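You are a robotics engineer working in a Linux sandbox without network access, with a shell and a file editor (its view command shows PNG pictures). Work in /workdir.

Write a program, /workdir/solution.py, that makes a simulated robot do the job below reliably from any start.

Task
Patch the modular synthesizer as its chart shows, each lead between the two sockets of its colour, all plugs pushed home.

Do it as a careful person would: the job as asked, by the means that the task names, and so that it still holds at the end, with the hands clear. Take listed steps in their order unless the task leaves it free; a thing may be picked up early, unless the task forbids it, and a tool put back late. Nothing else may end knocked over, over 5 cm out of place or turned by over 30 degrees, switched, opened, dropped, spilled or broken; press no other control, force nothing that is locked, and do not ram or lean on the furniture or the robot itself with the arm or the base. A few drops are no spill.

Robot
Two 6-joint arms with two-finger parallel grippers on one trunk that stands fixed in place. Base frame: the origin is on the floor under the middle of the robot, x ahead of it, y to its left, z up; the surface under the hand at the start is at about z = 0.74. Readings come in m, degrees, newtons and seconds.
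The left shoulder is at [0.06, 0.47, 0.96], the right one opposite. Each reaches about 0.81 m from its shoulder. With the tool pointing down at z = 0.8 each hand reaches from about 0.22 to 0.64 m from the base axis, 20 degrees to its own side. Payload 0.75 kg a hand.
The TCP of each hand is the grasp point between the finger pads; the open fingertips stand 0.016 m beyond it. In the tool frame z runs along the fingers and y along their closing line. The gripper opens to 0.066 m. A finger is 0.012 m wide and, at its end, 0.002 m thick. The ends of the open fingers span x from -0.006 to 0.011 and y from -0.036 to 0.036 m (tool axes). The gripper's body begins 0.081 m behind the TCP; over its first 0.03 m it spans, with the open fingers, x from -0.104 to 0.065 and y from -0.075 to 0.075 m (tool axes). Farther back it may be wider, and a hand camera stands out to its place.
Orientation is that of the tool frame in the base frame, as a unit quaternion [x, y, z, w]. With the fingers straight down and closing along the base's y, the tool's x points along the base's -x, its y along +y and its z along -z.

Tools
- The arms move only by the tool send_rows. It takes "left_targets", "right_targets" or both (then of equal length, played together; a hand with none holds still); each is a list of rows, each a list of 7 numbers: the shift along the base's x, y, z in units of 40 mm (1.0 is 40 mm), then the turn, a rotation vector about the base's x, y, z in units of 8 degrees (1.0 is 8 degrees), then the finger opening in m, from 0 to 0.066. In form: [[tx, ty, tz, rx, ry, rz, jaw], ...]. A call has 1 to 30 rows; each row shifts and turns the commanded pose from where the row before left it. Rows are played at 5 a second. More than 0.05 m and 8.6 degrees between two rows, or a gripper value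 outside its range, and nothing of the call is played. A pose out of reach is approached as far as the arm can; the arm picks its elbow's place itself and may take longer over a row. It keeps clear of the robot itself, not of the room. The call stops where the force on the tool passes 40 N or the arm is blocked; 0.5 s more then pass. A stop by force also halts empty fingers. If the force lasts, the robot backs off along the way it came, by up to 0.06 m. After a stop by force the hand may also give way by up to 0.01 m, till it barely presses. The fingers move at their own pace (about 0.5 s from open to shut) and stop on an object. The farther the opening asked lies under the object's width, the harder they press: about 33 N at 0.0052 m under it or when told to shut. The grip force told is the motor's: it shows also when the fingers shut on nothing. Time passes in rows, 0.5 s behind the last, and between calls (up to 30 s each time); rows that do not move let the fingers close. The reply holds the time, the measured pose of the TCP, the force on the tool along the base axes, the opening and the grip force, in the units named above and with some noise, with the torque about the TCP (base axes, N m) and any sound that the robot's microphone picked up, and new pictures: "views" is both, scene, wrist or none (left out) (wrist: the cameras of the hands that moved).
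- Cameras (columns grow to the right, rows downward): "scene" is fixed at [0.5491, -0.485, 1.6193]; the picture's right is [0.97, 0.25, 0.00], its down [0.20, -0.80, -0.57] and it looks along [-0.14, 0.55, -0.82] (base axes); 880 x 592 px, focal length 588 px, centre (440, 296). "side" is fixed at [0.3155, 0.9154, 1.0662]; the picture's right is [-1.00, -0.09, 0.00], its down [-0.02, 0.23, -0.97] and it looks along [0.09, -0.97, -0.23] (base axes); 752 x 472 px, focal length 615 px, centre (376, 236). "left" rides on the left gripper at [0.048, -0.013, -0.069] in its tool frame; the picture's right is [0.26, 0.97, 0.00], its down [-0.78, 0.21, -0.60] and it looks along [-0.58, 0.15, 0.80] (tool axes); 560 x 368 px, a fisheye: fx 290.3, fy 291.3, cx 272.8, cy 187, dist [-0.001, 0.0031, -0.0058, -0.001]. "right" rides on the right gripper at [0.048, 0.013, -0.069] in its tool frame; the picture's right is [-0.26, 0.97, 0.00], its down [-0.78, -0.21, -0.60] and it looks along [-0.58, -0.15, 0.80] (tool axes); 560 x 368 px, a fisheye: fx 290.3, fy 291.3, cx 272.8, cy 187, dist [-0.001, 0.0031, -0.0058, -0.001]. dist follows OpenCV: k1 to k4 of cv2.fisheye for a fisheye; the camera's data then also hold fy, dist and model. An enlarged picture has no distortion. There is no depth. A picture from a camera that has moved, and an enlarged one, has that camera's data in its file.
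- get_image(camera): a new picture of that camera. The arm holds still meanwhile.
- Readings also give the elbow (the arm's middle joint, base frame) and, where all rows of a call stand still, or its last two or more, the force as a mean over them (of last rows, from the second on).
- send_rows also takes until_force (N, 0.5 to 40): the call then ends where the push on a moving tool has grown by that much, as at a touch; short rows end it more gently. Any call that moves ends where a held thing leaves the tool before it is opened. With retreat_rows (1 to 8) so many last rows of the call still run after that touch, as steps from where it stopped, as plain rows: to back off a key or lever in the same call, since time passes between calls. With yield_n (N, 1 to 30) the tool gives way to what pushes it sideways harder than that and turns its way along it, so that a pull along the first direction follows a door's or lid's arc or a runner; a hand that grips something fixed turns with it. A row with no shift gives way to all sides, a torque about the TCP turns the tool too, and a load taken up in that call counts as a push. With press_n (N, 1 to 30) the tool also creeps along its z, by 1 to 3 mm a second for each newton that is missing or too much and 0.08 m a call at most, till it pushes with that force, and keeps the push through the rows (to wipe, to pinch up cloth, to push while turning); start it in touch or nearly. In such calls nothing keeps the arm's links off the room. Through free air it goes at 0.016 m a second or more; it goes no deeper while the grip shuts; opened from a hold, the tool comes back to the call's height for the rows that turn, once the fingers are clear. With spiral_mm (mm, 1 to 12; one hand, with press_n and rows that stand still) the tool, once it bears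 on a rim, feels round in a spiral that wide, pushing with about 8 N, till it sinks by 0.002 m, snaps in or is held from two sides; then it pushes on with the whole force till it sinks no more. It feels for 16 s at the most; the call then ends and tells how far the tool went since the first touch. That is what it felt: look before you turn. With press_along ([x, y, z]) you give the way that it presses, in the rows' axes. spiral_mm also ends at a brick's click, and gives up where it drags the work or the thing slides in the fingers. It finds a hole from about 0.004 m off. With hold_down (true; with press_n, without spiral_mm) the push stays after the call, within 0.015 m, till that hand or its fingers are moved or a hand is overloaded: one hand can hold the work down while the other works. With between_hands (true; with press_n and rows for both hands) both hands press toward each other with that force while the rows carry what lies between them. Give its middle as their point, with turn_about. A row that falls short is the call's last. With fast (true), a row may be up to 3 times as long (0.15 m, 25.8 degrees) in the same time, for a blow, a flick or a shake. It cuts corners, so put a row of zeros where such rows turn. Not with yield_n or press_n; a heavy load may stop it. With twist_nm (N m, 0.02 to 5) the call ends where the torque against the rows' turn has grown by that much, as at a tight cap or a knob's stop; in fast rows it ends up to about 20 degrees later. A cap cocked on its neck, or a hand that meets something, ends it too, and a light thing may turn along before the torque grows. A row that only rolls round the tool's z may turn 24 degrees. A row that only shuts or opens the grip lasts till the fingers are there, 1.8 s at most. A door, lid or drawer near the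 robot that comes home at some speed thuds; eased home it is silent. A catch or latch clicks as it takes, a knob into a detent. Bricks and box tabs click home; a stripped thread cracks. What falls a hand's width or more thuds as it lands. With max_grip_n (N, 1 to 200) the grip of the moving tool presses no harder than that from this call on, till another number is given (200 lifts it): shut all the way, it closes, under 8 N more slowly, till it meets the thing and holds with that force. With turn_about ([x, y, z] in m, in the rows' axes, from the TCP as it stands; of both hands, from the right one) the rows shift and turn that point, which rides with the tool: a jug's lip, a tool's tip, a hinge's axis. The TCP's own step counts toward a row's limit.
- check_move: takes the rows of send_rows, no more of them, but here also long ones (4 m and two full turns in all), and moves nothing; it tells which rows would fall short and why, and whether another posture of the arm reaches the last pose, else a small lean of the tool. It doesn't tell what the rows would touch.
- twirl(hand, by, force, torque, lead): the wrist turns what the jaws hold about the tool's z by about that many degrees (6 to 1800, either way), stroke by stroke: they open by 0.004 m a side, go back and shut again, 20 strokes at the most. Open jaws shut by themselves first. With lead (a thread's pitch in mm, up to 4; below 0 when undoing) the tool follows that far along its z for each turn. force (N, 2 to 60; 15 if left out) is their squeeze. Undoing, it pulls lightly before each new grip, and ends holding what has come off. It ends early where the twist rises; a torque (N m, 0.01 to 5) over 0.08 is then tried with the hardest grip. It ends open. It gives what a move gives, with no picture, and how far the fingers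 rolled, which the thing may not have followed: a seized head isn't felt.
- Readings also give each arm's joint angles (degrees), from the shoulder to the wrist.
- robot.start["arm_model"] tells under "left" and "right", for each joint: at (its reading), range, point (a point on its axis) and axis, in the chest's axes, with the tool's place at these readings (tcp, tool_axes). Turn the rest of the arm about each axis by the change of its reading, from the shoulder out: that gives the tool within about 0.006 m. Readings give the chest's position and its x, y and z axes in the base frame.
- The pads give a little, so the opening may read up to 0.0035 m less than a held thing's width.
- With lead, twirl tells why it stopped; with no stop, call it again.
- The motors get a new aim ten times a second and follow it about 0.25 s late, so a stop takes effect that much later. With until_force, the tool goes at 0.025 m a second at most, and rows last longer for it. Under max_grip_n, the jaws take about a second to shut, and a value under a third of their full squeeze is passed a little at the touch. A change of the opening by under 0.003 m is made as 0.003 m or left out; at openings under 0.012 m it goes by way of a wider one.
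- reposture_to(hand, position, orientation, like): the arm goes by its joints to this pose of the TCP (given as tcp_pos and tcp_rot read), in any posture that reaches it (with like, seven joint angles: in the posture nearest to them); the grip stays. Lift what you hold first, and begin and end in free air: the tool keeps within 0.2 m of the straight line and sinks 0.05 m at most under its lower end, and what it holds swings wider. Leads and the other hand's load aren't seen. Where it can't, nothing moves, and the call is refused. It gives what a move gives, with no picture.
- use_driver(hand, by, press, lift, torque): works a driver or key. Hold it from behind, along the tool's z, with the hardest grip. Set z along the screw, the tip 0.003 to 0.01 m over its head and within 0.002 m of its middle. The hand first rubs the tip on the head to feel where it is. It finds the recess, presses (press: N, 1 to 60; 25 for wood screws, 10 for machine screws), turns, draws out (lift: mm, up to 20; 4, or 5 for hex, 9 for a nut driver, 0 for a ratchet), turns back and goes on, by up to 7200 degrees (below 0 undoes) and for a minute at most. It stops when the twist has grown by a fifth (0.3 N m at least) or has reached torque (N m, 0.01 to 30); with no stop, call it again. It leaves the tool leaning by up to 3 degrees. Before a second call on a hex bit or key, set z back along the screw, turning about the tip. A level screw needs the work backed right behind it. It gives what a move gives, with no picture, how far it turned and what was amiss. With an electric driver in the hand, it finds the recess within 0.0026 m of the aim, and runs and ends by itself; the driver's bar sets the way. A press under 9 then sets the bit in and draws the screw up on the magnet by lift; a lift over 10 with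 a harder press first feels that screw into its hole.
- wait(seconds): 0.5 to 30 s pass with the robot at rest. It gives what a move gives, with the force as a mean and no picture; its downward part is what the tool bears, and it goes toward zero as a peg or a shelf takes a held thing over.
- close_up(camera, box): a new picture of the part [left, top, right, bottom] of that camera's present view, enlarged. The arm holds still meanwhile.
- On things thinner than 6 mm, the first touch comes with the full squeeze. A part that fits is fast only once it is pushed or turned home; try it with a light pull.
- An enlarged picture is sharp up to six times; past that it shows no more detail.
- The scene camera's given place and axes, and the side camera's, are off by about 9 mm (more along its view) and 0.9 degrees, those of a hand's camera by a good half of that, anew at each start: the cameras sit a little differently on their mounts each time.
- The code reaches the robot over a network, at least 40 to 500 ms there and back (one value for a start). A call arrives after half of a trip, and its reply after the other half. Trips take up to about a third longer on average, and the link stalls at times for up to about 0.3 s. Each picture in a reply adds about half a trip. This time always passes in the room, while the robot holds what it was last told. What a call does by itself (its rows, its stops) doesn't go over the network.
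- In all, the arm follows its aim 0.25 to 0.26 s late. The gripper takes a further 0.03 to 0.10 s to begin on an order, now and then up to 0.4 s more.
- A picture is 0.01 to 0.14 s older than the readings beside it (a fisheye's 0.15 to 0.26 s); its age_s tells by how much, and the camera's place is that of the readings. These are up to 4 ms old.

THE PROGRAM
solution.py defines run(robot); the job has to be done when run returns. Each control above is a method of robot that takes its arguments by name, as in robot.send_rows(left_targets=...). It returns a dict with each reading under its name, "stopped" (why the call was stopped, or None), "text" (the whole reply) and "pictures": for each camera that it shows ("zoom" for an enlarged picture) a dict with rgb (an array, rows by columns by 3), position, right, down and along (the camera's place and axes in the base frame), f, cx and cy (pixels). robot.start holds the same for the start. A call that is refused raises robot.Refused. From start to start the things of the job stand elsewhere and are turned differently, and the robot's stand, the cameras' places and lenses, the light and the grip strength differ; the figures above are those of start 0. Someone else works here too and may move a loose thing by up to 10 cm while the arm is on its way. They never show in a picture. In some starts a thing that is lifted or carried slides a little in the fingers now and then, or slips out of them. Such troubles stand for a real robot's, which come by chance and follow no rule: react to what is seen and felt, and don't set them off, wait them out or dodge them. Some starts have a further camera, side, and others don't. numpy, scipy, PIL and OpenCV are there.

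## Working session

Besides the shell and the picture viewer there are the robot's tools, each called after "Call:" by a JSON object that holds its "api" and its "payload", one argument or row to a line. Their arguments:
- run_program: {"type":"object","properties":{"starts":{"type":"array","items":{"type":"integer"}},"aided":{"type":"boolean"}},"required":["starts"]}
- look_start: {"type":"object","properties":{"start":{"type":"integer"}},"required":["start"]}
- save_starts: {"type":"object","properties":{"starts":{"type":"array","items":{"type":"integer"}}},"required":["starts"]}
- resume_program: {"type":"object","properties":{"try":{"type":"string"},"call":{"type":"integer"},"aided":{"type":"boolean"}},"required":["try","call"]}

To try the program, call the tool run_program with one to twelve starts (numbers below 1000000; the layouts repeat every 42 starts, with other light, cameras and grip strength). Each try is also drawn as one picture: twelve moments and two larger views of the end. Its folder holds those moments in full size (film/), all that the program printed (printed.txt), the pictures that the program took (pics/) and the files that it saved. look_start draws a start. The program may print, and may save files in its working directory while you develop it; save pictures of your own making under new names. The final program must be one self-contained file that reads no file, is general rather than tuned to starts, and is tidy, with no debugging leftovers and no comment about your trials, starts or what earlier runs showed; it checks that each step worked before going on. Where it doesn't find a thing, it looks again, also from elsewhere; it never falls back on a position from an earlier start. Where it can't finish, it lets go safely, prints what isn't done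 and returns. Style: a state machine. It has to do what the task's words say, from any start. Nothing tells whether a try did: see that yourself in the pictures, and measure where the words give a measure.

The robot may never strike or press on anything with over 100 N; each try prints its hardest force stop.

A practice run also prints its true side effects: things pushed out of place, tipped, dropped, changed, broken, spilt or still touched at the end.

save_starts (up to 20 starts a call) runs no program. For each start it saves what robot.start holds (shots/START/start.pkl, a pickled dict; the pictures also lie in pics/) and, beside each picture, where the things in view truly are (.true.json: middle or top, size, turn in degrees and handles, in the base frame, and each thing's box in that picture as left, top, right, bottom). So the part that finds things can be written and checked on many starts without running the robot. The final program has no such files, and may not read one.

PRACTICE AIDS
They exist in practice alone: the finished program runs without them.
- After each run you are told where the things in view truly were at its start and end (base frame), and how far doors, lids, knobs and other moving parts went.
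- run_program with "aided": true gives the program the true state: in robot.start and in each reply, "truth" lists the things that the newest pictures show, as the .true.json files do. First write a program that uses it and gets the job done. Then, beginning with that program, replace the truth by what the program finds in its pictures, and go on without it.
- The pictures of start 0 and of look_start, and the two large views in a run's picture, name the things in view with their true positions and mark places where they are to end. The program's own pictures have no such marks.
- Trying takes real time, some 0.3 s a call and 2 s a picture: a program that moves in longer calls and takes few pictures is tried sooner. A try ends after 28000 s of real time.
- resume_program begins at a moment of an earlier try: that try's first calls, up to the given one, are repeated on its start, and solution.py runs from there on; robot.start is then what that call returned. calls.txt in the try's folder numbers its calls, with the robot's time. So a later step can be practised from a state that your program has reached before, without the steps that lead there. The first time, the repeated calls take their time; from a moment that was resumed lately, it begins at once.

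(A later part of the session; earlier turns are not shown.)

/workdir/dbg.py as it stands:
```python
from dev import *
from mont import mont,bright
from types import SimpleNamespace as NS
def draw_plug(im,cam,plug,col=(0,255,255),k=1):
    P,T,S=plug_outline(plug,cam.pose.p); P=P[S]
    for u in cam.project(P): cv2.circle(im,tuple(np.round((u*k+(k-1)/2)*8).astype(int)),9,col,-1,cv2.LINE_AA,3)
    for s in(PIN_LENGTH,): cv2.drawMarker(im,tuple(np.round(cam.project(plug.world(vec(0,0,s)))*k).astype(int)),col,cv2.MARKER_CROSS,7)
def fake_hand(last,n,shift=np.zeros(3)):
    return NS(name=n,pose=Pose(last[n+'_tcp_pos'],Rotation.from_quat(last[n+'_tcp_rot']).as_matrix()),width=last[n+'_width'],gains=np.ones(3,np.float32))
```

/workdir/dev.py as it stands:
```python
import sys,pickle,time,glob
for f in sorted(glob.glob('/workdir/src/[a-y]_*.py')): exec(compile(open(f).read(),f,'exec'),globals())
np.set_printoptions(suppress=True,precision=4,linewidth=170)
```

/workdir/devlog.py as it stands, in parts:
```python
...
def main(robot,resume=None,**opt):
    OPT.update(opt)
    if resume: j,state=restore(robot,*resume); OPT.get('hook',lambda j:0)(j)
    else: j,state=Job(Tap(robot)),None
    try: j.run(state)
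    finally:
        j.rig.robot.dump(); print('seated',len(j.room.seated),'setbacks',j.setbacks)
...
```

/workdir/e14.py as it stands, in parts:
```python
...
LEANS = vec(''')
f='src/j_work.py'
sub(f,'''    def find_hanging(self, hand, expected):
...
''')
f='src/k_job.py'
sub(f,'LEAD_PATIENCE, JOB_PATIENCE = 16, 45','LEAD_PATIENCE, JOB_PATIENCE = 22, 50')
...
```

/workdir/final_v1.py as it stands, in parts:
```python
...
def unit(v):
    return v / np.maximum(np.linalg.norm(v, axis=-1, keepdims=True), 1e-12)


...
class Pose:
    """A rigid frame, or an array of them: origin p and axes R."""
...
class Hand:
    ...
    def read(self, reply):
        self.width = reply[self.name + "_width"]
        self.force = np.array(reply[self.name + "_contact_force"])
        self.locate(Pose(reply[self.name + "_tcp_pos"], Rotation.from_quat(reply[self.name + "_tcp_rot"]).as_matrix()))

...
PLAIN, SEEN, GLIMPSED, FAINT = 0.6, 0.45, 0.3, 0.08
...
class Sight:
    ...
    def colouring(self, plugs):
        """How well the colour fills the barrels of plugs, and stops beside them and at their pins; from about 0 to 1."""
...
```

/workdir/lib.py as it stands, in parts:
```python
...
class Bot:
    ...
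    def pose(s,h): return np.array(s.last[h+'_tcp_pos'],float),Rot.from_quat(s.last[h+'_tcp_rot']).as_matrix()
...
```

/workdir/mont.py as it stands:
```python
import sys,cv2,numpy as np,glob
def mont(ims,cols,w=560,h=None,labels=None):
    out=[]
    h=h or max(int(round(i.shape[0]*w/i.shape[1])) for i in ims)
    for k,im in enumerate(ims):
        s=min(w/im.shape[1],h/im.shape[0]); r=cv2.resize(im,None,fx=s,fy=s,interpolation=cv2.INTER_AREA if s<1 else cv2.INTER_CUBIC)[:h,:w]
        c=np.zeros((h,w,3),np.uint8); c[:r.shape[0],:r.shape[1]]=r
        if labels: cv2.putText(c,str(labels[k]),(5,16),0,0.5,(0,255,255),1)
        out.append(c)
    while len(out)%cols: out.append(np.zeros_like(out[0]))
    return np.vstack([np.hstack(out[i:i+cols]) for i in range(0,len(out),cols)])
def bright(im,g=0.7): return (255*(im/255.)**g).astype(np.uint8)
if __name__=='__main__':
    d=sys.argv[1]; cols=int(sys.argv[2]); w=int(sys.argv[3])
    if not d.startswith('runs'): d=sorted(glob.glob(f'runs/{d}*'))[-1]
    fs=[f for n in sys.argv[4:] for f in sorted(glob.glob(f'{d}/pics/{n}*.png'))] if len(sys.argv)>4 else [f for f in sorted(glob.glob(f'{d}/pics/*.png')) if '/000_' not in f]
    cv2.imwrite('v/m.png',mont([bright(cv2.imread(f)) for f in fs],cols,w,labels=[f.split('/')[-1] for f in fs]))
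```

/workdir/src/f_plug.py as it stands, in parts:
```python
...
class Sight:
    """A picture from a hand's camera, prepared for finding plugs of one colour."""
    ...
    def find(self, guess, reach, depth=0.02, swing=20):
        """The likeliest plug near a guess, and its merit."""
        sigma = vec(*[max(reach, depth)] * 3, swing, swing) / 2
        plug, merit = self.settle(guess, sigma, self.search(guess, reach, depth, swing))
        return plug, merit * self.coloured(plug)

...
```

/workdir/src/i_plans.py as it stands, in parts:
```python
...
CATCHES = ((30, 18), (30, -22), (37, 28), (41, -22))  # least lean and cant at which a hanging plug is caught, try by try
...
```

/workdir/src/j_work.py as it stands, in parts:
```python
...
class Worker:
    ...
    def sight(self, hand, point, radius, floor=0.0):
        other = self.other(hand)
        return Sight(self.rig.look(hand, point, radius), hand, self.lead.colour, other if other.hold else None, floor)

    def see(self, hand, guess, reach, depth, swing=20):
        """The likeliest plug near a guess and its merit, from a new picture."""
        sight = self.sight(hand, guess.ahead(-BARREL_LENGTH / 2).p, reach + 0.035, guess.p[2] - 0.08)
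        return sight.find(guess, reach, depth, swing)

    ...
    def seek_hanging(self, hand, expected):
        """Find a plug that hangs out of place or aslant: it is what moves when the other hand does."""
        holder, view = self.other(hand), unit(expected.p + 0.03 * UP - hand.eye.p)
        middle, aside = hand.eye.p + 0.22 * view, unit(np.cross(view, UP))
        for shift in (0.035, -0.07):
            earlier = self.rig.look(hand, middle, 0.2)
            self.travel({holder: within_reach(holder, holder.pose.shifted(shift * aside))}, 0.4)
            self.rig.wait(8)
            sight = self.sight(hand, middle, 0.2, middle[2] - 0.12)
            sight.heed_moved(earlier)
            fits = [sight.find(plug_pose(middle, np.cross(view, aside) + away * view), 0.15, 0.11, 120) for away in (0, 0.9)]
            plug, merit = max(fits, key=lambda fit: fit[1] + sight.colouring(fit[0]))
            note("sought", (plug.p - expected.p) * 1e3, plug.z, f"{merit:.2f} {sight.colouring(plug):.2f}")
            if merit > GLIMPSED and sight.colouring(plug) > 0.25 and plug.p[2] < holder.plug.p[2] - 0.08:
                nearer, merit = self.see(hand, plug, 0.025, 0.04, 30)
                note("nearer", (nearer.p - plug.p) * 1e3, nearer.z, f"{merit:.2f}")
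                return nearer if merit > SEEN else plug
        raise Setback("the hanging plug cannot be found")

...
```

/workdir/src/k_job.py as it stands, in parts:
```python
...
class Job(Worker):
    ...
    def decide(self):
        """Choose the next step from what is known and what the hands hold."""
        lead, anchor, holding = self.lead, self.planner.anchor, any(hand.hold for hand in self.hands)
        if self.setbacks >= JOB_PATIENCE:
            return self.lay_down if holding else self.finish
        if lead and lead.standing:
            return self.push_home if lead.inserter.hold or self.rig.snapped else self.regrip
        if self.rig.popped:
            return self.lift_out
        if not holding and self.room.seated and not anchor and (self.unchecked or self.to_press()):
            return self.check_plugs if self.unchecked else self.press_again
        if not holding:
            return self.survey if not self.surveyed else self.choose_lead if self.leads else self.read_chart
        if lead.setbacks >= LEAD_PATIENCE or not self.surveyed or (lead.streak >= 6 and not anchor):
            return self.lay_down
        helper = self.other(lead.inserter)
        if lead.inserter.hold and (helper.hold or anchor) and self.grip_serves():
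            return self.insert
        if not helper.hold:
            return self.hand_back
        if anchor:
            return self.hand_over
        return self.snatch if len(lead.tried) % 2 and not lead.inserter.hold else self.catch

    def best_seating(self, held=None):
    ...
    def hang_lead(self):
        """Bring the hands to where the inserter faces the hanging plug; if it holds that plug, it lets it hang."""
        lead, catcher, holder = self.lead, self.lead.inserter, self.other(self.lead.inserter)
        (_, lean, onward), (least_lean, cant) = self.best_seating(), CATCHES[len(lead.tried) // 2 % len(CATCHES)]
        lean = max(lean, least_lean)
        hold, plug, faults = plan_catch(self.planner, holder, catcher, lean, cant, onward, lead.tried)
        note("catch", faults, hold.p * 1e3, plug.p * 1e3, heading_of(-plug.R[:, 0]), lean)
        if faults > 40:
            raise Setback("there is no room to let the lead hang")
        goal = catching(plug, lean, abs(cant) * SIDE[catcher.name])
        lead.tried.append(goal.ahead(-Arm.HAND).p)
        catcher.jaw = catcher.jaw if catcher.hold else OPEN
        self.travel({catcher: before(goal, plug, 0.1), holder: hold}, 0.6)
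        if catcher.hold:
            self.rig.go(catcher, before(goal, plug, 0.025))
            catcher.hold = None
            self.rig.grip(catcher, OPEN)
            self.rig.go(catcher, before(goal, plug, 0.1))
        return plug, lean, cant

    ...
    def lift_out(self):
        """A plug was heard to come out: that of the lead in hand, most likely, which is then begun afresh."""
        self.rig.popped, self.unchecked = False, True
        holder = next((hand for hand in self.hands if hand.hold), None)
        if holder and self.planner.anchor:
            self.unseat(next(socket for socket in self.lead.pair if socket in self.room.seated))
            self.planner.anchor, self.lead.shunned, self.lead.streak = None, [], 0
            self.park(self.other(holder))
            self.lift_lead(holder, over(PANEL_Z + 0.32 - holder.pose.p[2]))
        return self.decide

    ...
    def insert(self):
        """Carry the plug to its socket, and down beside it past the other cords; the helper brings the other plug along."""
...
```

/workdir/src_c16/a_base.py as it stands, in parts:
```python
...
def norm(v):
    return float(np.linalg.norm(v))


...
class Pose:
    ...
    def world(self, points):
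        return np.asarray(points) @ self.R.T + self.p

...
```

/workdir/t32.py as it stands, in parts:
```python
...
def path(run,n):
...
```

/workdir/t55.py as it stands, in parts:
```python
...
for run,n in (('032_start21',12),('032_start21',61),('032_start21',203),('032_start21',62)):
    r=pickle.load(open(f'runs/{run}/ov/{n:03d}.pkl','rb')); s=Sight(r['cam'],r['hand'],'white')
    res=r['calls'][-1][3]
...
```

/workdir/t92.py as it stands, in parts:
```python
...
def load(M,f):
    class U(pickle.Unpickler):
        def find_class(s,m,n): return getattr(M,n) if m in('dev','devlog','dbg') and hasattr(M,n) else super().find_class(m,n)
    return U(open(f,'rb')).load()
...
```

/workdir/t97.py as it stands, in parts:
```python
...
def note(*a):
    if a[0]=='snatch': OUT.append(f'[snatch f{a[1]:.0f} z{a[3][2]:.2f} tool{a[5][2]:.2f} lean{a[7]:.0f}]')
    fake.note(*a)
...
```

```bash
cd /workdir && sed -n 85,214p src/f_plug.py
```

```text
    barrel = shape((0, BARREL_RADIUS - 0.001), (-BARREL_LENGTH, BARREL_RADIUS - 0.001))
    cord = shape((-BARREL_LENGTH, CONE_RADII[0]), (-PLUG_BACK - 0.006, CORD_RADIUS))
    rest = 1 - cv2.dilate(np.maximum(barrel, cord), np.ones((3, 3)))
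    around = shape((0.004, BARREL_RADIUS + 0.004), (-PLUG_BACK, BARREL_RADIUS + 0.003)) * rest
    pin = shape((0, PIN_RADIUS - 0.001), (PIN_LENGTH, PIN_RADIUS - 0.001)) * rest
    parts = (0.8, barrel), (0.2, cord), (-0.65, around), (-0.35, pin)
    colour = sum(weight * mask / (mask.sum() + 1) for weight, mask in parts)
    points, tangents, shown = plug_outline(plug, eye)
    places, along = cells(points[shown]), cells(points[shown] + 1e-4 * tangents[shown]) - cells(points[shown])
    edges = np.zeros(colour.shape, np.complex64)
    np.add.at(edges, tuple(np.clip(np.round(places).astype(int), 0, 2 * STENCIL_HALF).T), -(unit(along) @ (1, 1j)) ** 2 / 65)
    return np.dstack([colour, edges.real, edges.imag]).astype(np.float32)


class Sight:
    """A picture from a hand's camera, prepared for finding plugs of one colour."""

    def __init__(self, camera, hand, colour, other=None, floor=0.0):
        self.camera, self.hand, self.other, self.floor, self.eye = camera, hand, other, floor, camera.pose.p
        self.colour, self.rgb = colour, cv2.GaussianBlur(camera.rgb.astype(np.float32) * hand.gains, (0, 0), 0.8)
        self.like = likeness(self.rgb, colour)
        self.edges = Edges(camera)

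    def heed_moved(self, earlier):
        """Heed only what has changed since an earlier picture from the same place."""
        pixels = np.dstack(np.indices(self.like.shape)[::-1])
        points = self.camera.pose.world(0.4 * np.dstack([(pixels - self.camera.centre) / self.camera.focal, 1 + 0 * self.like]))
        then, now = (np.sqrt(cv2.GaussianBlur(rgb.astype(np.float32), (0, 0), 1.2) + 6)
                     for rgb in (earlier.sample(earlier.rgb, points), self.camera.rgb))
        then, box = then * np.median(now / then), np.ones((5, 5))
        change = length(now - np.clip(now, cv2.erode(then, box), cv2.dilate(then, box))) * earlier.sees(points)
        self.like = (0.5 + 0.5 * self.like) * ramp(cv2.dilate(change, np.ones((3, 3))), 0.6, 1.6)

    def visible(self, points):
        shown = self.camera.sees(points) & (points[..., 2] > self.floor) & ~behind_fingers(self.hand, self.eye, points)
        return shown & ~behind_fingers(self.other, self.eye, points, 0.002) if self.other else shown

    def evidence(self, points):
        """Above zero where the colour shows, below where it does not, zero where the view is blocked."""
        return ((self.camera.sample(self.like, points) - 0.4) * self.visible(points)).astype(np.float32)

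    def clutter(self, points, ignored=None):
        """From 0 to 1, how much leads of other colours show at the points."""
        rgb = self.camera.sample(self.rgb, points)
        return np.max([likeness(rgb, colour) for colour in PALETTE if colour not in (self.colour, ignored)], axis=0)

    def crossed_by(self, plug, colour):
        """Whether a cord of that colour lies right across a plug; a white one cannot be told from a gleam."""
        lines = plug.ahead(np.arange(-0.06, 0.03, 0.001)).p + vec(-0.01, 0, 0.01)[:, None, None] * np.cross(UP, plug.z)
        rgb = self.camera.sample(self.rgb, lines)
        return colour != "white" and over(likeness(rgb, colour) - likeness(rgb, self.colour)).sum(1).min() > 2.5

    def map_of(self, plane, reach):
        """The points of a plane within reach of its origin, and the colour and edge directions there and a stencil beyond."""
        points = plane_points(plane, *[reach + STENCIL_HALF * MAP_STEP] * 2, MAP_STEP)
        uv, shown = self.camera.project(points), self.visible(points)
        blur = 0.5 * MAP_STEP * self.camera.focal[0] / norm(plane.p - self.eye)
        image = pixels_at(cv2.GaussianBlur(np.sqrt(self.rgb + 6), (0, 0), blur), uv)
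        squares = (((cv2.Sobel(image, -1, 0, 1) + 1j * cv2.Sobel(image, -1, 1, 0)) / 8) ** 2).mean(2)
        edges = squares / (np.abs(squares) + 0.03) * cv2.erode(shown.astype(np.uint8), np.ones((3, 3)))
        layers = np.dstack([(pixels_at(self.like, uv) - 0.4) * shown, edges.real, edges.imag]).astype(np.float32)
        return points[STENCIL_HALF:-STENCIL_HALF, STENCIL_HALF:-STENCIL_HALF], layers

    def search(self, guess, reach, depth, swing):
        """Rough poses of plugs near a guess, best first: `reach` across the view, `depth` along it, `swing` in degrees."""
        middle = guess.ahead(-BARREL_LENGTH / 2).p
        plane, found = plug_pose(middle, middle - self.eye, guess.z), []
        angles = np.linspace(-swing, swing, 1 + 2 * math.ceil(swing / 5))
        plugs = [Pose(middle, turn(math.radians(angle) * plane.z) @ guess.R).ahead(BARREL_LENGTH / 2) for angle in angles]
        stencils = [plug_stencil(plug, self.eye, plane) for plug in plugs]
        span = math.log(1 + depth / norm(middle - self.eye))
        for scale in np.linspace(-span, span, 1 + 2 * math.ceil(span / 0.11)):
            layer = Pose(self.eye + math.exp(scale) * (middle - self.eye), plane.R)
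            points, layers = self.map_of(layer, reach)
            stray = 0.1 * np.sum((points - layer.p) ** 2, -1) / reach ** 2 + 0.04 * (scale / span) ** 2
            for angle, plug, stencil in zip(angles, plugs, stencils):
                merit = cv2.matchTemplate(layers, stencil, cv2.TM_CCORR) - stray - 0.04 * (angle / swing) ** 2
                spot = points[np.unravel_index(merit.argmax(), merit.shape)]
                axes = turn_onto(plane.z, unit(spot - self.eye)) @ plug.R
                found.append((merit.max(), Pose(spot, axes).ahead(BARREL_LENGTH / 2)))
        poses = []
        for _, plug in sorted(found, key=lambda entry: -entry[0]):
            in_line = (norm(np.cross(plug.p - other.p, unit(other.p - self.eye))) < 0.008 for other in poses)
            if len(poses) < 10 and sum(in_line) < 4:
                poses.append(plug)
        return poses

    def settle(self, guess, sigma, starts=()):
        """The plug whose outline lies best on the picture's edges, and its merit from about 0 to 1.

        `sigma` tells how far it may be from the guess: along the plug's x, y, z, and in degrees about its x and y.
        """
        sigma, middle = np.r_[sigma[:3], np.radians(sigma[3:]), 1e-3], guess.ahead(-BARREL_LENGTH / 2)
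        seeds = [np.r_[middle.local(start.ahead(-BARREL_LENGTH / 2).p), rotvec_of(turn_onto(UP, start.z @ guess.R))]
                 for start in starts or [guess]]
        scatter = np.minimum(sigma, vec(0.002, 0.002, 0.002, 0.2, 0.2, 0) if starts else sigma)
        steps = np.vstack([seeds, np.resize(seeds, (40, 6)) + CHANCE.normal(size=(40, 6)) * scatter])
        pixels_per_metre = self.camera.focal[0] / norm(middle.p - self.eye)
        for reach, keep in ((0.0025, 60), (0.0015, 16), (0.001, 8), (0.0006, 5), (0.0005, 1)):
            plugs = nudged(guess, steps, middle.p)
            points, tangents, shown = plug_outline(plugs, self.eye)
            shown &= self.visible(points)
            step, support = self.edges.pull(guess.R, points, tangents, shown, plugs.ahead(-BARREL_LENGTH / 2).p,
                                            np.diag(sigma ** -2), steps, max(3, round(reach * pixels_per_metre)))
            merits = (support - 0.2 * shown).sum(1) / 60 + 0.5 * self.colouring(plugs)
            steps = steps + step
            order = np.argsort(0.01 * ((steps / sigma) ** 2).sum(1) - merits)[:keep]
            steps, merit = steps[order], float(merits[order[0]])
        return nudged(guess, steps[0], middle.p), merit

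    def colouring(self, plugs):
        """How well the colour fills the barrels of plugs, and stops beside them and at their pins; from about 0 to 1."""
        across = unit(np.cross(plugs.z, plugs.p - self.eye))
        inside = [(s, side) for s in np.linspace(-0.027, -0.003, 5) for side in (-0.0045, 0, 0.0045)]
        beside = [(s, side) for s in (-0.024, -0.015, -0.006) for side in (-0.0095, 0.0095)]
        pin = [(s, side) for s in (0.008, 0.015, 0.022) for side in (-0.0015, 0.0015)]
        return sum(weight * self.evidence(plugs.p[..., None, :] + np.array(spots) @ np.stack([plugs.z, across], -2)).mean(-1)
                   for weight, spots in ((1, inside), (-0.6, beside), (-0.4, pin)))

    def coloured(self, plug):
        """Whether a plug has the colour sought; a white one in the shade has none."""
        shaded = self.colour == "white" and self.clutter(plug.ahead(np.linspace(-0.027, -0.003, 6)).p).mean() < 0.2
        return shaded or self.colouring(plug) > 0.05

    def cord_behind(self, plug):
        """From -1 to 1, how much more the colour shows behind a plug than beyond the tip of its pin."""
        behind, beyond = (self.evidence(plug.ahead(np.linspace(*span, 6)).p).mean()
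                          for span in ((-0.06, -0.04), (0.034, 0.046)))
        return behind - beyond
```

```bash
cd /workdir && cat > t98.py <<'EOF'
from dbg import *
ims=[]
for run,n in (('048_start30',19),('048_start30',117),('048_start30',126),('048_start14',17),('048_start14',76),('048_start14',115),('048_start8',21),('048_start3',129)):
    r=pickle.load(open(f'runs/{run}/ov/{n:03d}.pkl','rb'))
    s=Sight(r['cam'],r['hand'],r['colour'],r['other'],r['floor']-0.1)
    guess=r['calls'][0][1][0]; d=norm(guess.p-s.eye); t=time.time()
    plug,m=s.find(guess,0.06,0.7*d,40)
    print(run,n,f'd {d:.2f} -> {norm(plug.p-s.eye):.2f} merit {m:.2f} old {r["calls"][0][3][1]:.2f} {time.time()-t:.1f}s',plug.z)
    im=bright(r['cam'].rgb[:,:,::-1]).copy(); draw_plug(im,r['cam'],plug); ims.append(im)
cv2.imwrite('v/m.png',mont(ims,4,380))
EOF
python3 t98.py
```

```text
048_start30 19 d 0.40 -> 0.23 merit 0.92 old 0.21 1.7s [ 0.0923 -0.0399 -0.9949]
048_start30 117 d 0.35 -> 0.53 merit 0.48 old 0.18 1.5s [-0.1225 -0.3321 -0.9352]
048_start30 126 d 0.18 -> 0.18 merit 0.89 old 0.89 1.6s [ 0.3127  0.0206 -0.9496]
048_start14 17 d 0.24 -> 0.23 merit 0.60 old 0.60 1.6s [-0.1439  0.5803 -0.8016]
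048_start14 76 d 0.21 -> 0.20 merit 1.27 old 1.27 1.6s [ 0.0137 -0.1549 -0.9878]
048_start14 115 d 0.22 -> 0.22 merit 1.21 old 1.21 1.5s [ 0.0379 -0.1524 -0.9876]
048_start8 21 d 0.25 -> 0.24 merit 1.25 old 1.25 1.6s [ 0.0811 -0.0565 -0.9951]
048_start3 129 d 0.21 -> 0.21 merit 1.14 old 1.14 1.6s [ 0.0807  0.052  -0.9954]
```

View /workdir/v/m.png

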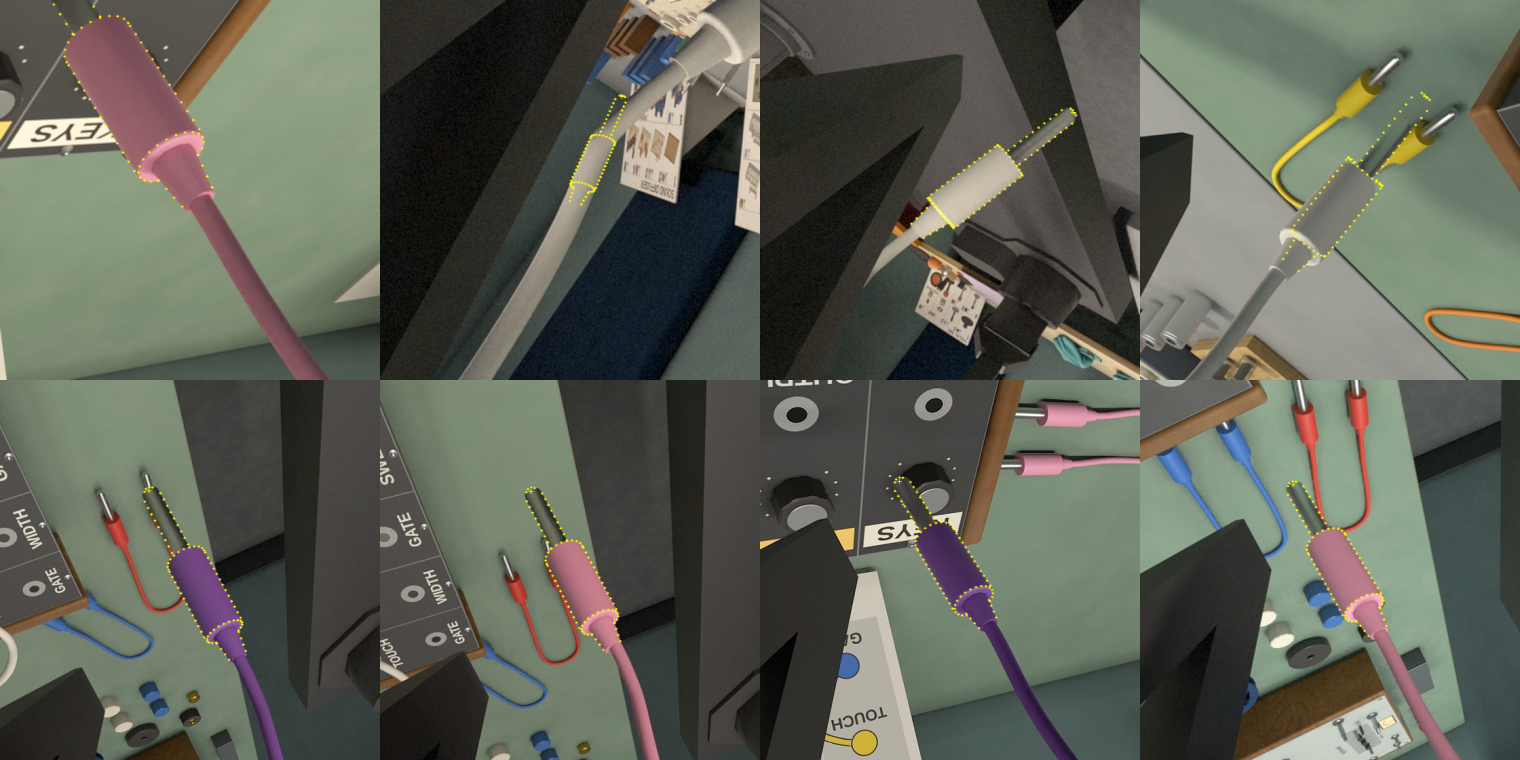

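```bash
cd /workdir && python3 - <<'EOF'
def sub(f,a,b):
    s=open(f).read(); assert s.count(a)==1,(a,s.count(a)); open(f,'w').write(s.replace(a,b))
sub('src/j_work.py','''            if merit > GLIMPSED and sight.colouring(plug) > 0.25 and plug.p[2] < holder.plug.p[2] - 0.08:
                nearer, merit = self.see(hand, plug, 0.025, 0.04, 30)
                note("nearer", (nearer.p - plug.p) * 1e3, nearer.z, f"{merit:.2f}")
                return nearer if merit > SEEN else plug
''','''            if merit > GLIMPSED and sight.colouring(plug) > 0.25:  # that gives its direction; a closer look gives its distance
                plug, merit = self.see(hand, Pose(sight.eye + 0.21 * unit(plug.p - sight.eye), plug.R), 0.06, 0.14, 50)
                note("nearer", (plug.p - expected.p) * 1e3, plug.z, f"{merit:.2f}")
                if merit > SEEN and plug.p[2] < holder.plug.p[2] - 0.08:
                    return plug
''')
sub('src/k_job.py','''        return self.snatch if len(lead.tried) % 2 and not lead.inserter.hold else self.catch
''','''        return self.snatch if len(lead.tried) in (2, 4) and not lead.inserter.hold else self.catch
''')
sub('src/k_job.py','''CATCHES[len(lead.tried) // 2 % len(CATCHES)]''','''CATCHES[(len(lead.tried) + 1) // 2 % len(CATCHES)]''')
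EOF
python3 build.py final_v2.py && python3 -m pyflakes final_v2.py 2>&1 | head; awk 'length>126{print FILENAME": "FNR": "length}' final_v2.py; diff final_v1.py final_v2.py | grep -c '^[<>]'; grep -n "def plan_catch" -A34 src/i_plans.py
```

```text
2339 lines, longest 128
python3.13: No module named pyflakes
final_v2.py: 669: 128
final_v2.py: 1688: 127
106
183:def plan_catch(planner, holder, catcher, lean, cant, onward, tried):
184-    """The holder's pose, the plug that hangs from it (turned as it is to be caught), and the plan's faults.
185-
186-    The catcher's posture is to be near the one that it goes on to, its wrist away from the places tried in vain.
187-    """
188-    room = planner.room
189-
190-    def goals(rows):
191-        plug = Pose(rows[..., :3], tool_axes(rows[..., 3], rows[..., 4], rows[..., 5]))
192-        return plug @ holder.held.inverse(), Pose(hanging_spot(plug), tool(rows[..., 6]))
193-
194-    def cost(rows):
195-        hold, hanging = goals(rows)
196-        q = holder.arm.posture(hold)
197-        holding, cord = body(holder, q), beads(cord_end(hold @ holder.held), hanging.ahead(PIN_LENGTH).p, 10, 0.005)
198-        faults = holder.arm.strain(q, 12) + room.faults(holding, 0.03) + room.faults(cord, 0.035)
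199-        faults += lack(room.arch_gap(cord), 0.06)
200-        faults += lack(hanging.p[:, 0], SAFE_X - 0.01) + lack(gap_between(cord, without_fingers(holding)), 0.01)
201-        for side, (back, beyond) in itertools.product((-1, 1), ((0.1, 0), (0, 0.02), (0, 0))):
202-            catch = before(catching(hanging, lean, side * abs(cant) * SIDE[catcher.name]), hanging, back)
203-            catch = catch.shifted(beyond * unit(hanging.p - catcher.arm.shoulder))
204-            q_catch = catcher.arm.posture(catch)
205-            spheres = body(catcher, q_catch, OPEN)
206-            faults += catcher.arm.strain(q_catch, 18) + room.faults(spheres, 0.03) + lack(gap_between(holding, spheres), 0.04)
207-        dislike = effort(holder, q) + length(q_catch - onward) + 3 * (hanging.p[:, 2] - PANEL_Z)
208-        return faults, dislike + 0.02 * lack(rows[:, 0], SAFE_X) + 4 * near_any(catch.ahead(-Arm.HAND).p, tried, 0.15)
209-
210-    ahead = bearing(catcher, room.panel.p)
211-    best, faults, _ = minimise(cost, (0.22, -0.35, 1.05, -200, 80, -200, ahead - 120),
212-                               (0.58, 0.35, 1.35, 200, 140, 200, ahead + 120), count=1000, rounds=8)
213-    return *goals(best), faults
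214-
215-
216-def plan_snatch(planner, holder, catcher, plug, lean, onward):
217-    """The poses of both tools and of a hanging plug at which it can be caught as it hangs, and the plan's faults.
```

```bash
cd /workdir && python3 - <<'EOF'
def sub(f,a,b):
    s=open(f).read(); assert s.count(a)==1,(a,s.count(a)); open(f,'w').write(s.replace(a,b))
sub('src/f_plug.py','''        pixels = np.dstack(np.indices(self.like.shape)[::-1])
        points = self.camera.pose.world(0.4 * np.dstack([(pixels - self.camera.centre) / self.camera.focal, 1 + 0 * self.like]))
''','''        slopes = (np.dstack(np.indices(self.like.shape)[::-1]) - self.camera.centre) / self.camera.focal
        points = self.camera.pose.world(0.4 * np.dstack([slopes, np.ones(self.like.shape)]))
''')
sub('src/j_work.py','''  # that gives its direction; a closer look gives its distance''','''  # that gives its direction, a closer look its distance''')
sub('src/k_job.py','''            self.planner.anchor, self.lead.shunned, self.lead.streak = None, [], 0
''','''            self.planner.anchor, self.lead.shunned, self.lead.tried, self.lead.streak = None, [], [], 0
''')
EOF
python3 build.py final_v2.py; cat > solution.py <<'EOF'
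import sys; sys.path.insert(0,'/workdir')
from devlog import *
def run(robot): main(robot,resume=('048_start30',61),peek=('snatch',),stop=lambda j,n:j.setbacks>0 or n=='insert')
EOF
```

```text
2339 lines, longest 126
```

Call:
{"api": "resume_program", "payload": {
  "try": "048_start30",
  "call": 61
}}

```text
start 30: the program ran to its end; ended at 211 s after 28 calls; force stops 0; side effects: sy pink a is still touched; sy pink lead is still touched; picture: runs/049_start30/film.png
truly, at the start (base frame, m): red synthesizer lead middle [0.347, 0.415, 0.743]; red synthesizer plug middle [0.323, 0.316, 0.747], turned 33.0 degrees; red synthesizer plug middle [0.362, 0.314, 0.747], turned 150.0 degrees; yellow synthesizer lead middle [0.38, -0.258, 0.743]; yellow synthesizer plug middle [0.353, -0.16, 0.747], turned 130.0 degrees; yellow synthesizer plug middle [0.393, -0.157, 0.747], turned 59.0 degrees; blue synthesizer lead middle [0.444, 0.408, 0.743]; blue synthesizer plug middle [0.412, 0.311, 0.747], turned 28.0 degrees; blue synthesizer plug middle [0.451, 0.306, 0.747], turned 145.0 degrees; white synthesizer lead middle [0.441, -0.267, 0.743]; white synthesizer plug middle [0.434, -0.165, 0.747], turned 119.0 degrees; white synthesizer plug middle [0.474, -0.17, 0.747], turned 48.0 degrees; purple synthesizer lead middle [0.521, 0.372, 0.743]; purple synthesizer plug middle [0.496, 0.273, 0.747], turned 33.0 degrees; purple synthesizer plug middle [0.536, 0.271, 0.747], turned 150.0 degrees; orange synthesizer lead middle [0.583, -0.275, 0.743]
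truly, at the end (base frame, m): red synthesizer lead middle [0.347, 0.415, 0.743]; red synthesizer plug middle [0.323, 0.316, 0.747], turned 33.0 degrees; red synthesizer plug middle [0.362, 0.314, 0.747], turned 150.0 degrees; yellow synthesizer lead middle [0.38, -0.258, 0.743]; yellow synthesizer plug middle [0.353, -0.16, 0.747], turned 130.0 degrees; yellow synthesizer plug middle [0.393, -0.157, 0.747], turned 59.0 degrees; blue synthesizer lead middle [0.444, 0.408, 0.743]; blue synthesizer plug middle [0.412, 0.311, 0.747], turned 28.0 degrees; blue synthesizer plug middle [0.451, 0.306, 0.747], turned 145.0 degrees; white synthesizer lead middle [0.441, -0.267, 0.743]; white synthesizer plug middle [0.434, -0.165, 0.747], turned 119.0 degrees; white synthesizer plug middle [0.474, -0.17, 0.747], turned 48.0 degrees; purple synthesizer lead middle [0.52, 0.372, 0.743]; purple synthesizer plug middle [0.496, 0.273, 0.747], turned 34.0 degrees; purple synthesizer plug middle [0.536, 0.271, 0.747], turned 56.0 degrees; orange synthesizer lead middle [0.583, -0.275, 0.743]
snatch: the right hand does not get at the barrel
seated 0 setbacks 1
```

```bash
cd /workdir && cp final_v2.py solution.py; ls -d runs/049*; cat runs/049*/notes.txt | cut -c1-170
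```

```text
runs/049_start30
61 snatch pink t=0 real=67
    17 catch 0.0 [324 8.2 1272] [355 70.4 932] 59.0 30.0
    18 sought [34.5 11.7 -2.4] [0.12 0.03 -0.99] 0.73 0.73
    19 nearer [33.3 10.4 -3.0] [0.09 -0.05 -1.00] 0.97
    19 snatch 0.0 [380 70.5 911] [0.09 -0.05 -1.00] tool [0.48 0.28 -0.83] lean 29.7
    20 seen off by [-3.4 -4.1 3.7] 1.7 0.88
    21 watch [0.00 0.00 0.00] 0.88
    22 watch [0.04 0.06 0.29] 0.85
    23 watch [0.03 0.46 0.31] 0.87
    24 take 0.0 [-3.3 3.6 -5.9] 0.85
    25 take 0.0 [2.1 8.6 -3.5] 0.89
    26 take 0.0 [8.9 15.1 -7.2] 0.86
!! 85 snatch: the right hand does not get at the barrel
87 recover pink t=208 real=179
```

```bash
cd /workdir && cmp solution.py final_v2.py && rm -rf src_c17 && cp -r src src_c17 && grep -n -E "note\(|devlog|pickle|open\(|import " solution.py
```

```text
9:import contextlib
10:import functools
11:import itertools
12:import math
14:import cv2
15:import numpy as np
16:from scipy.optimize import least_squares
17:from scipy.spatial.transform import Rotation
```

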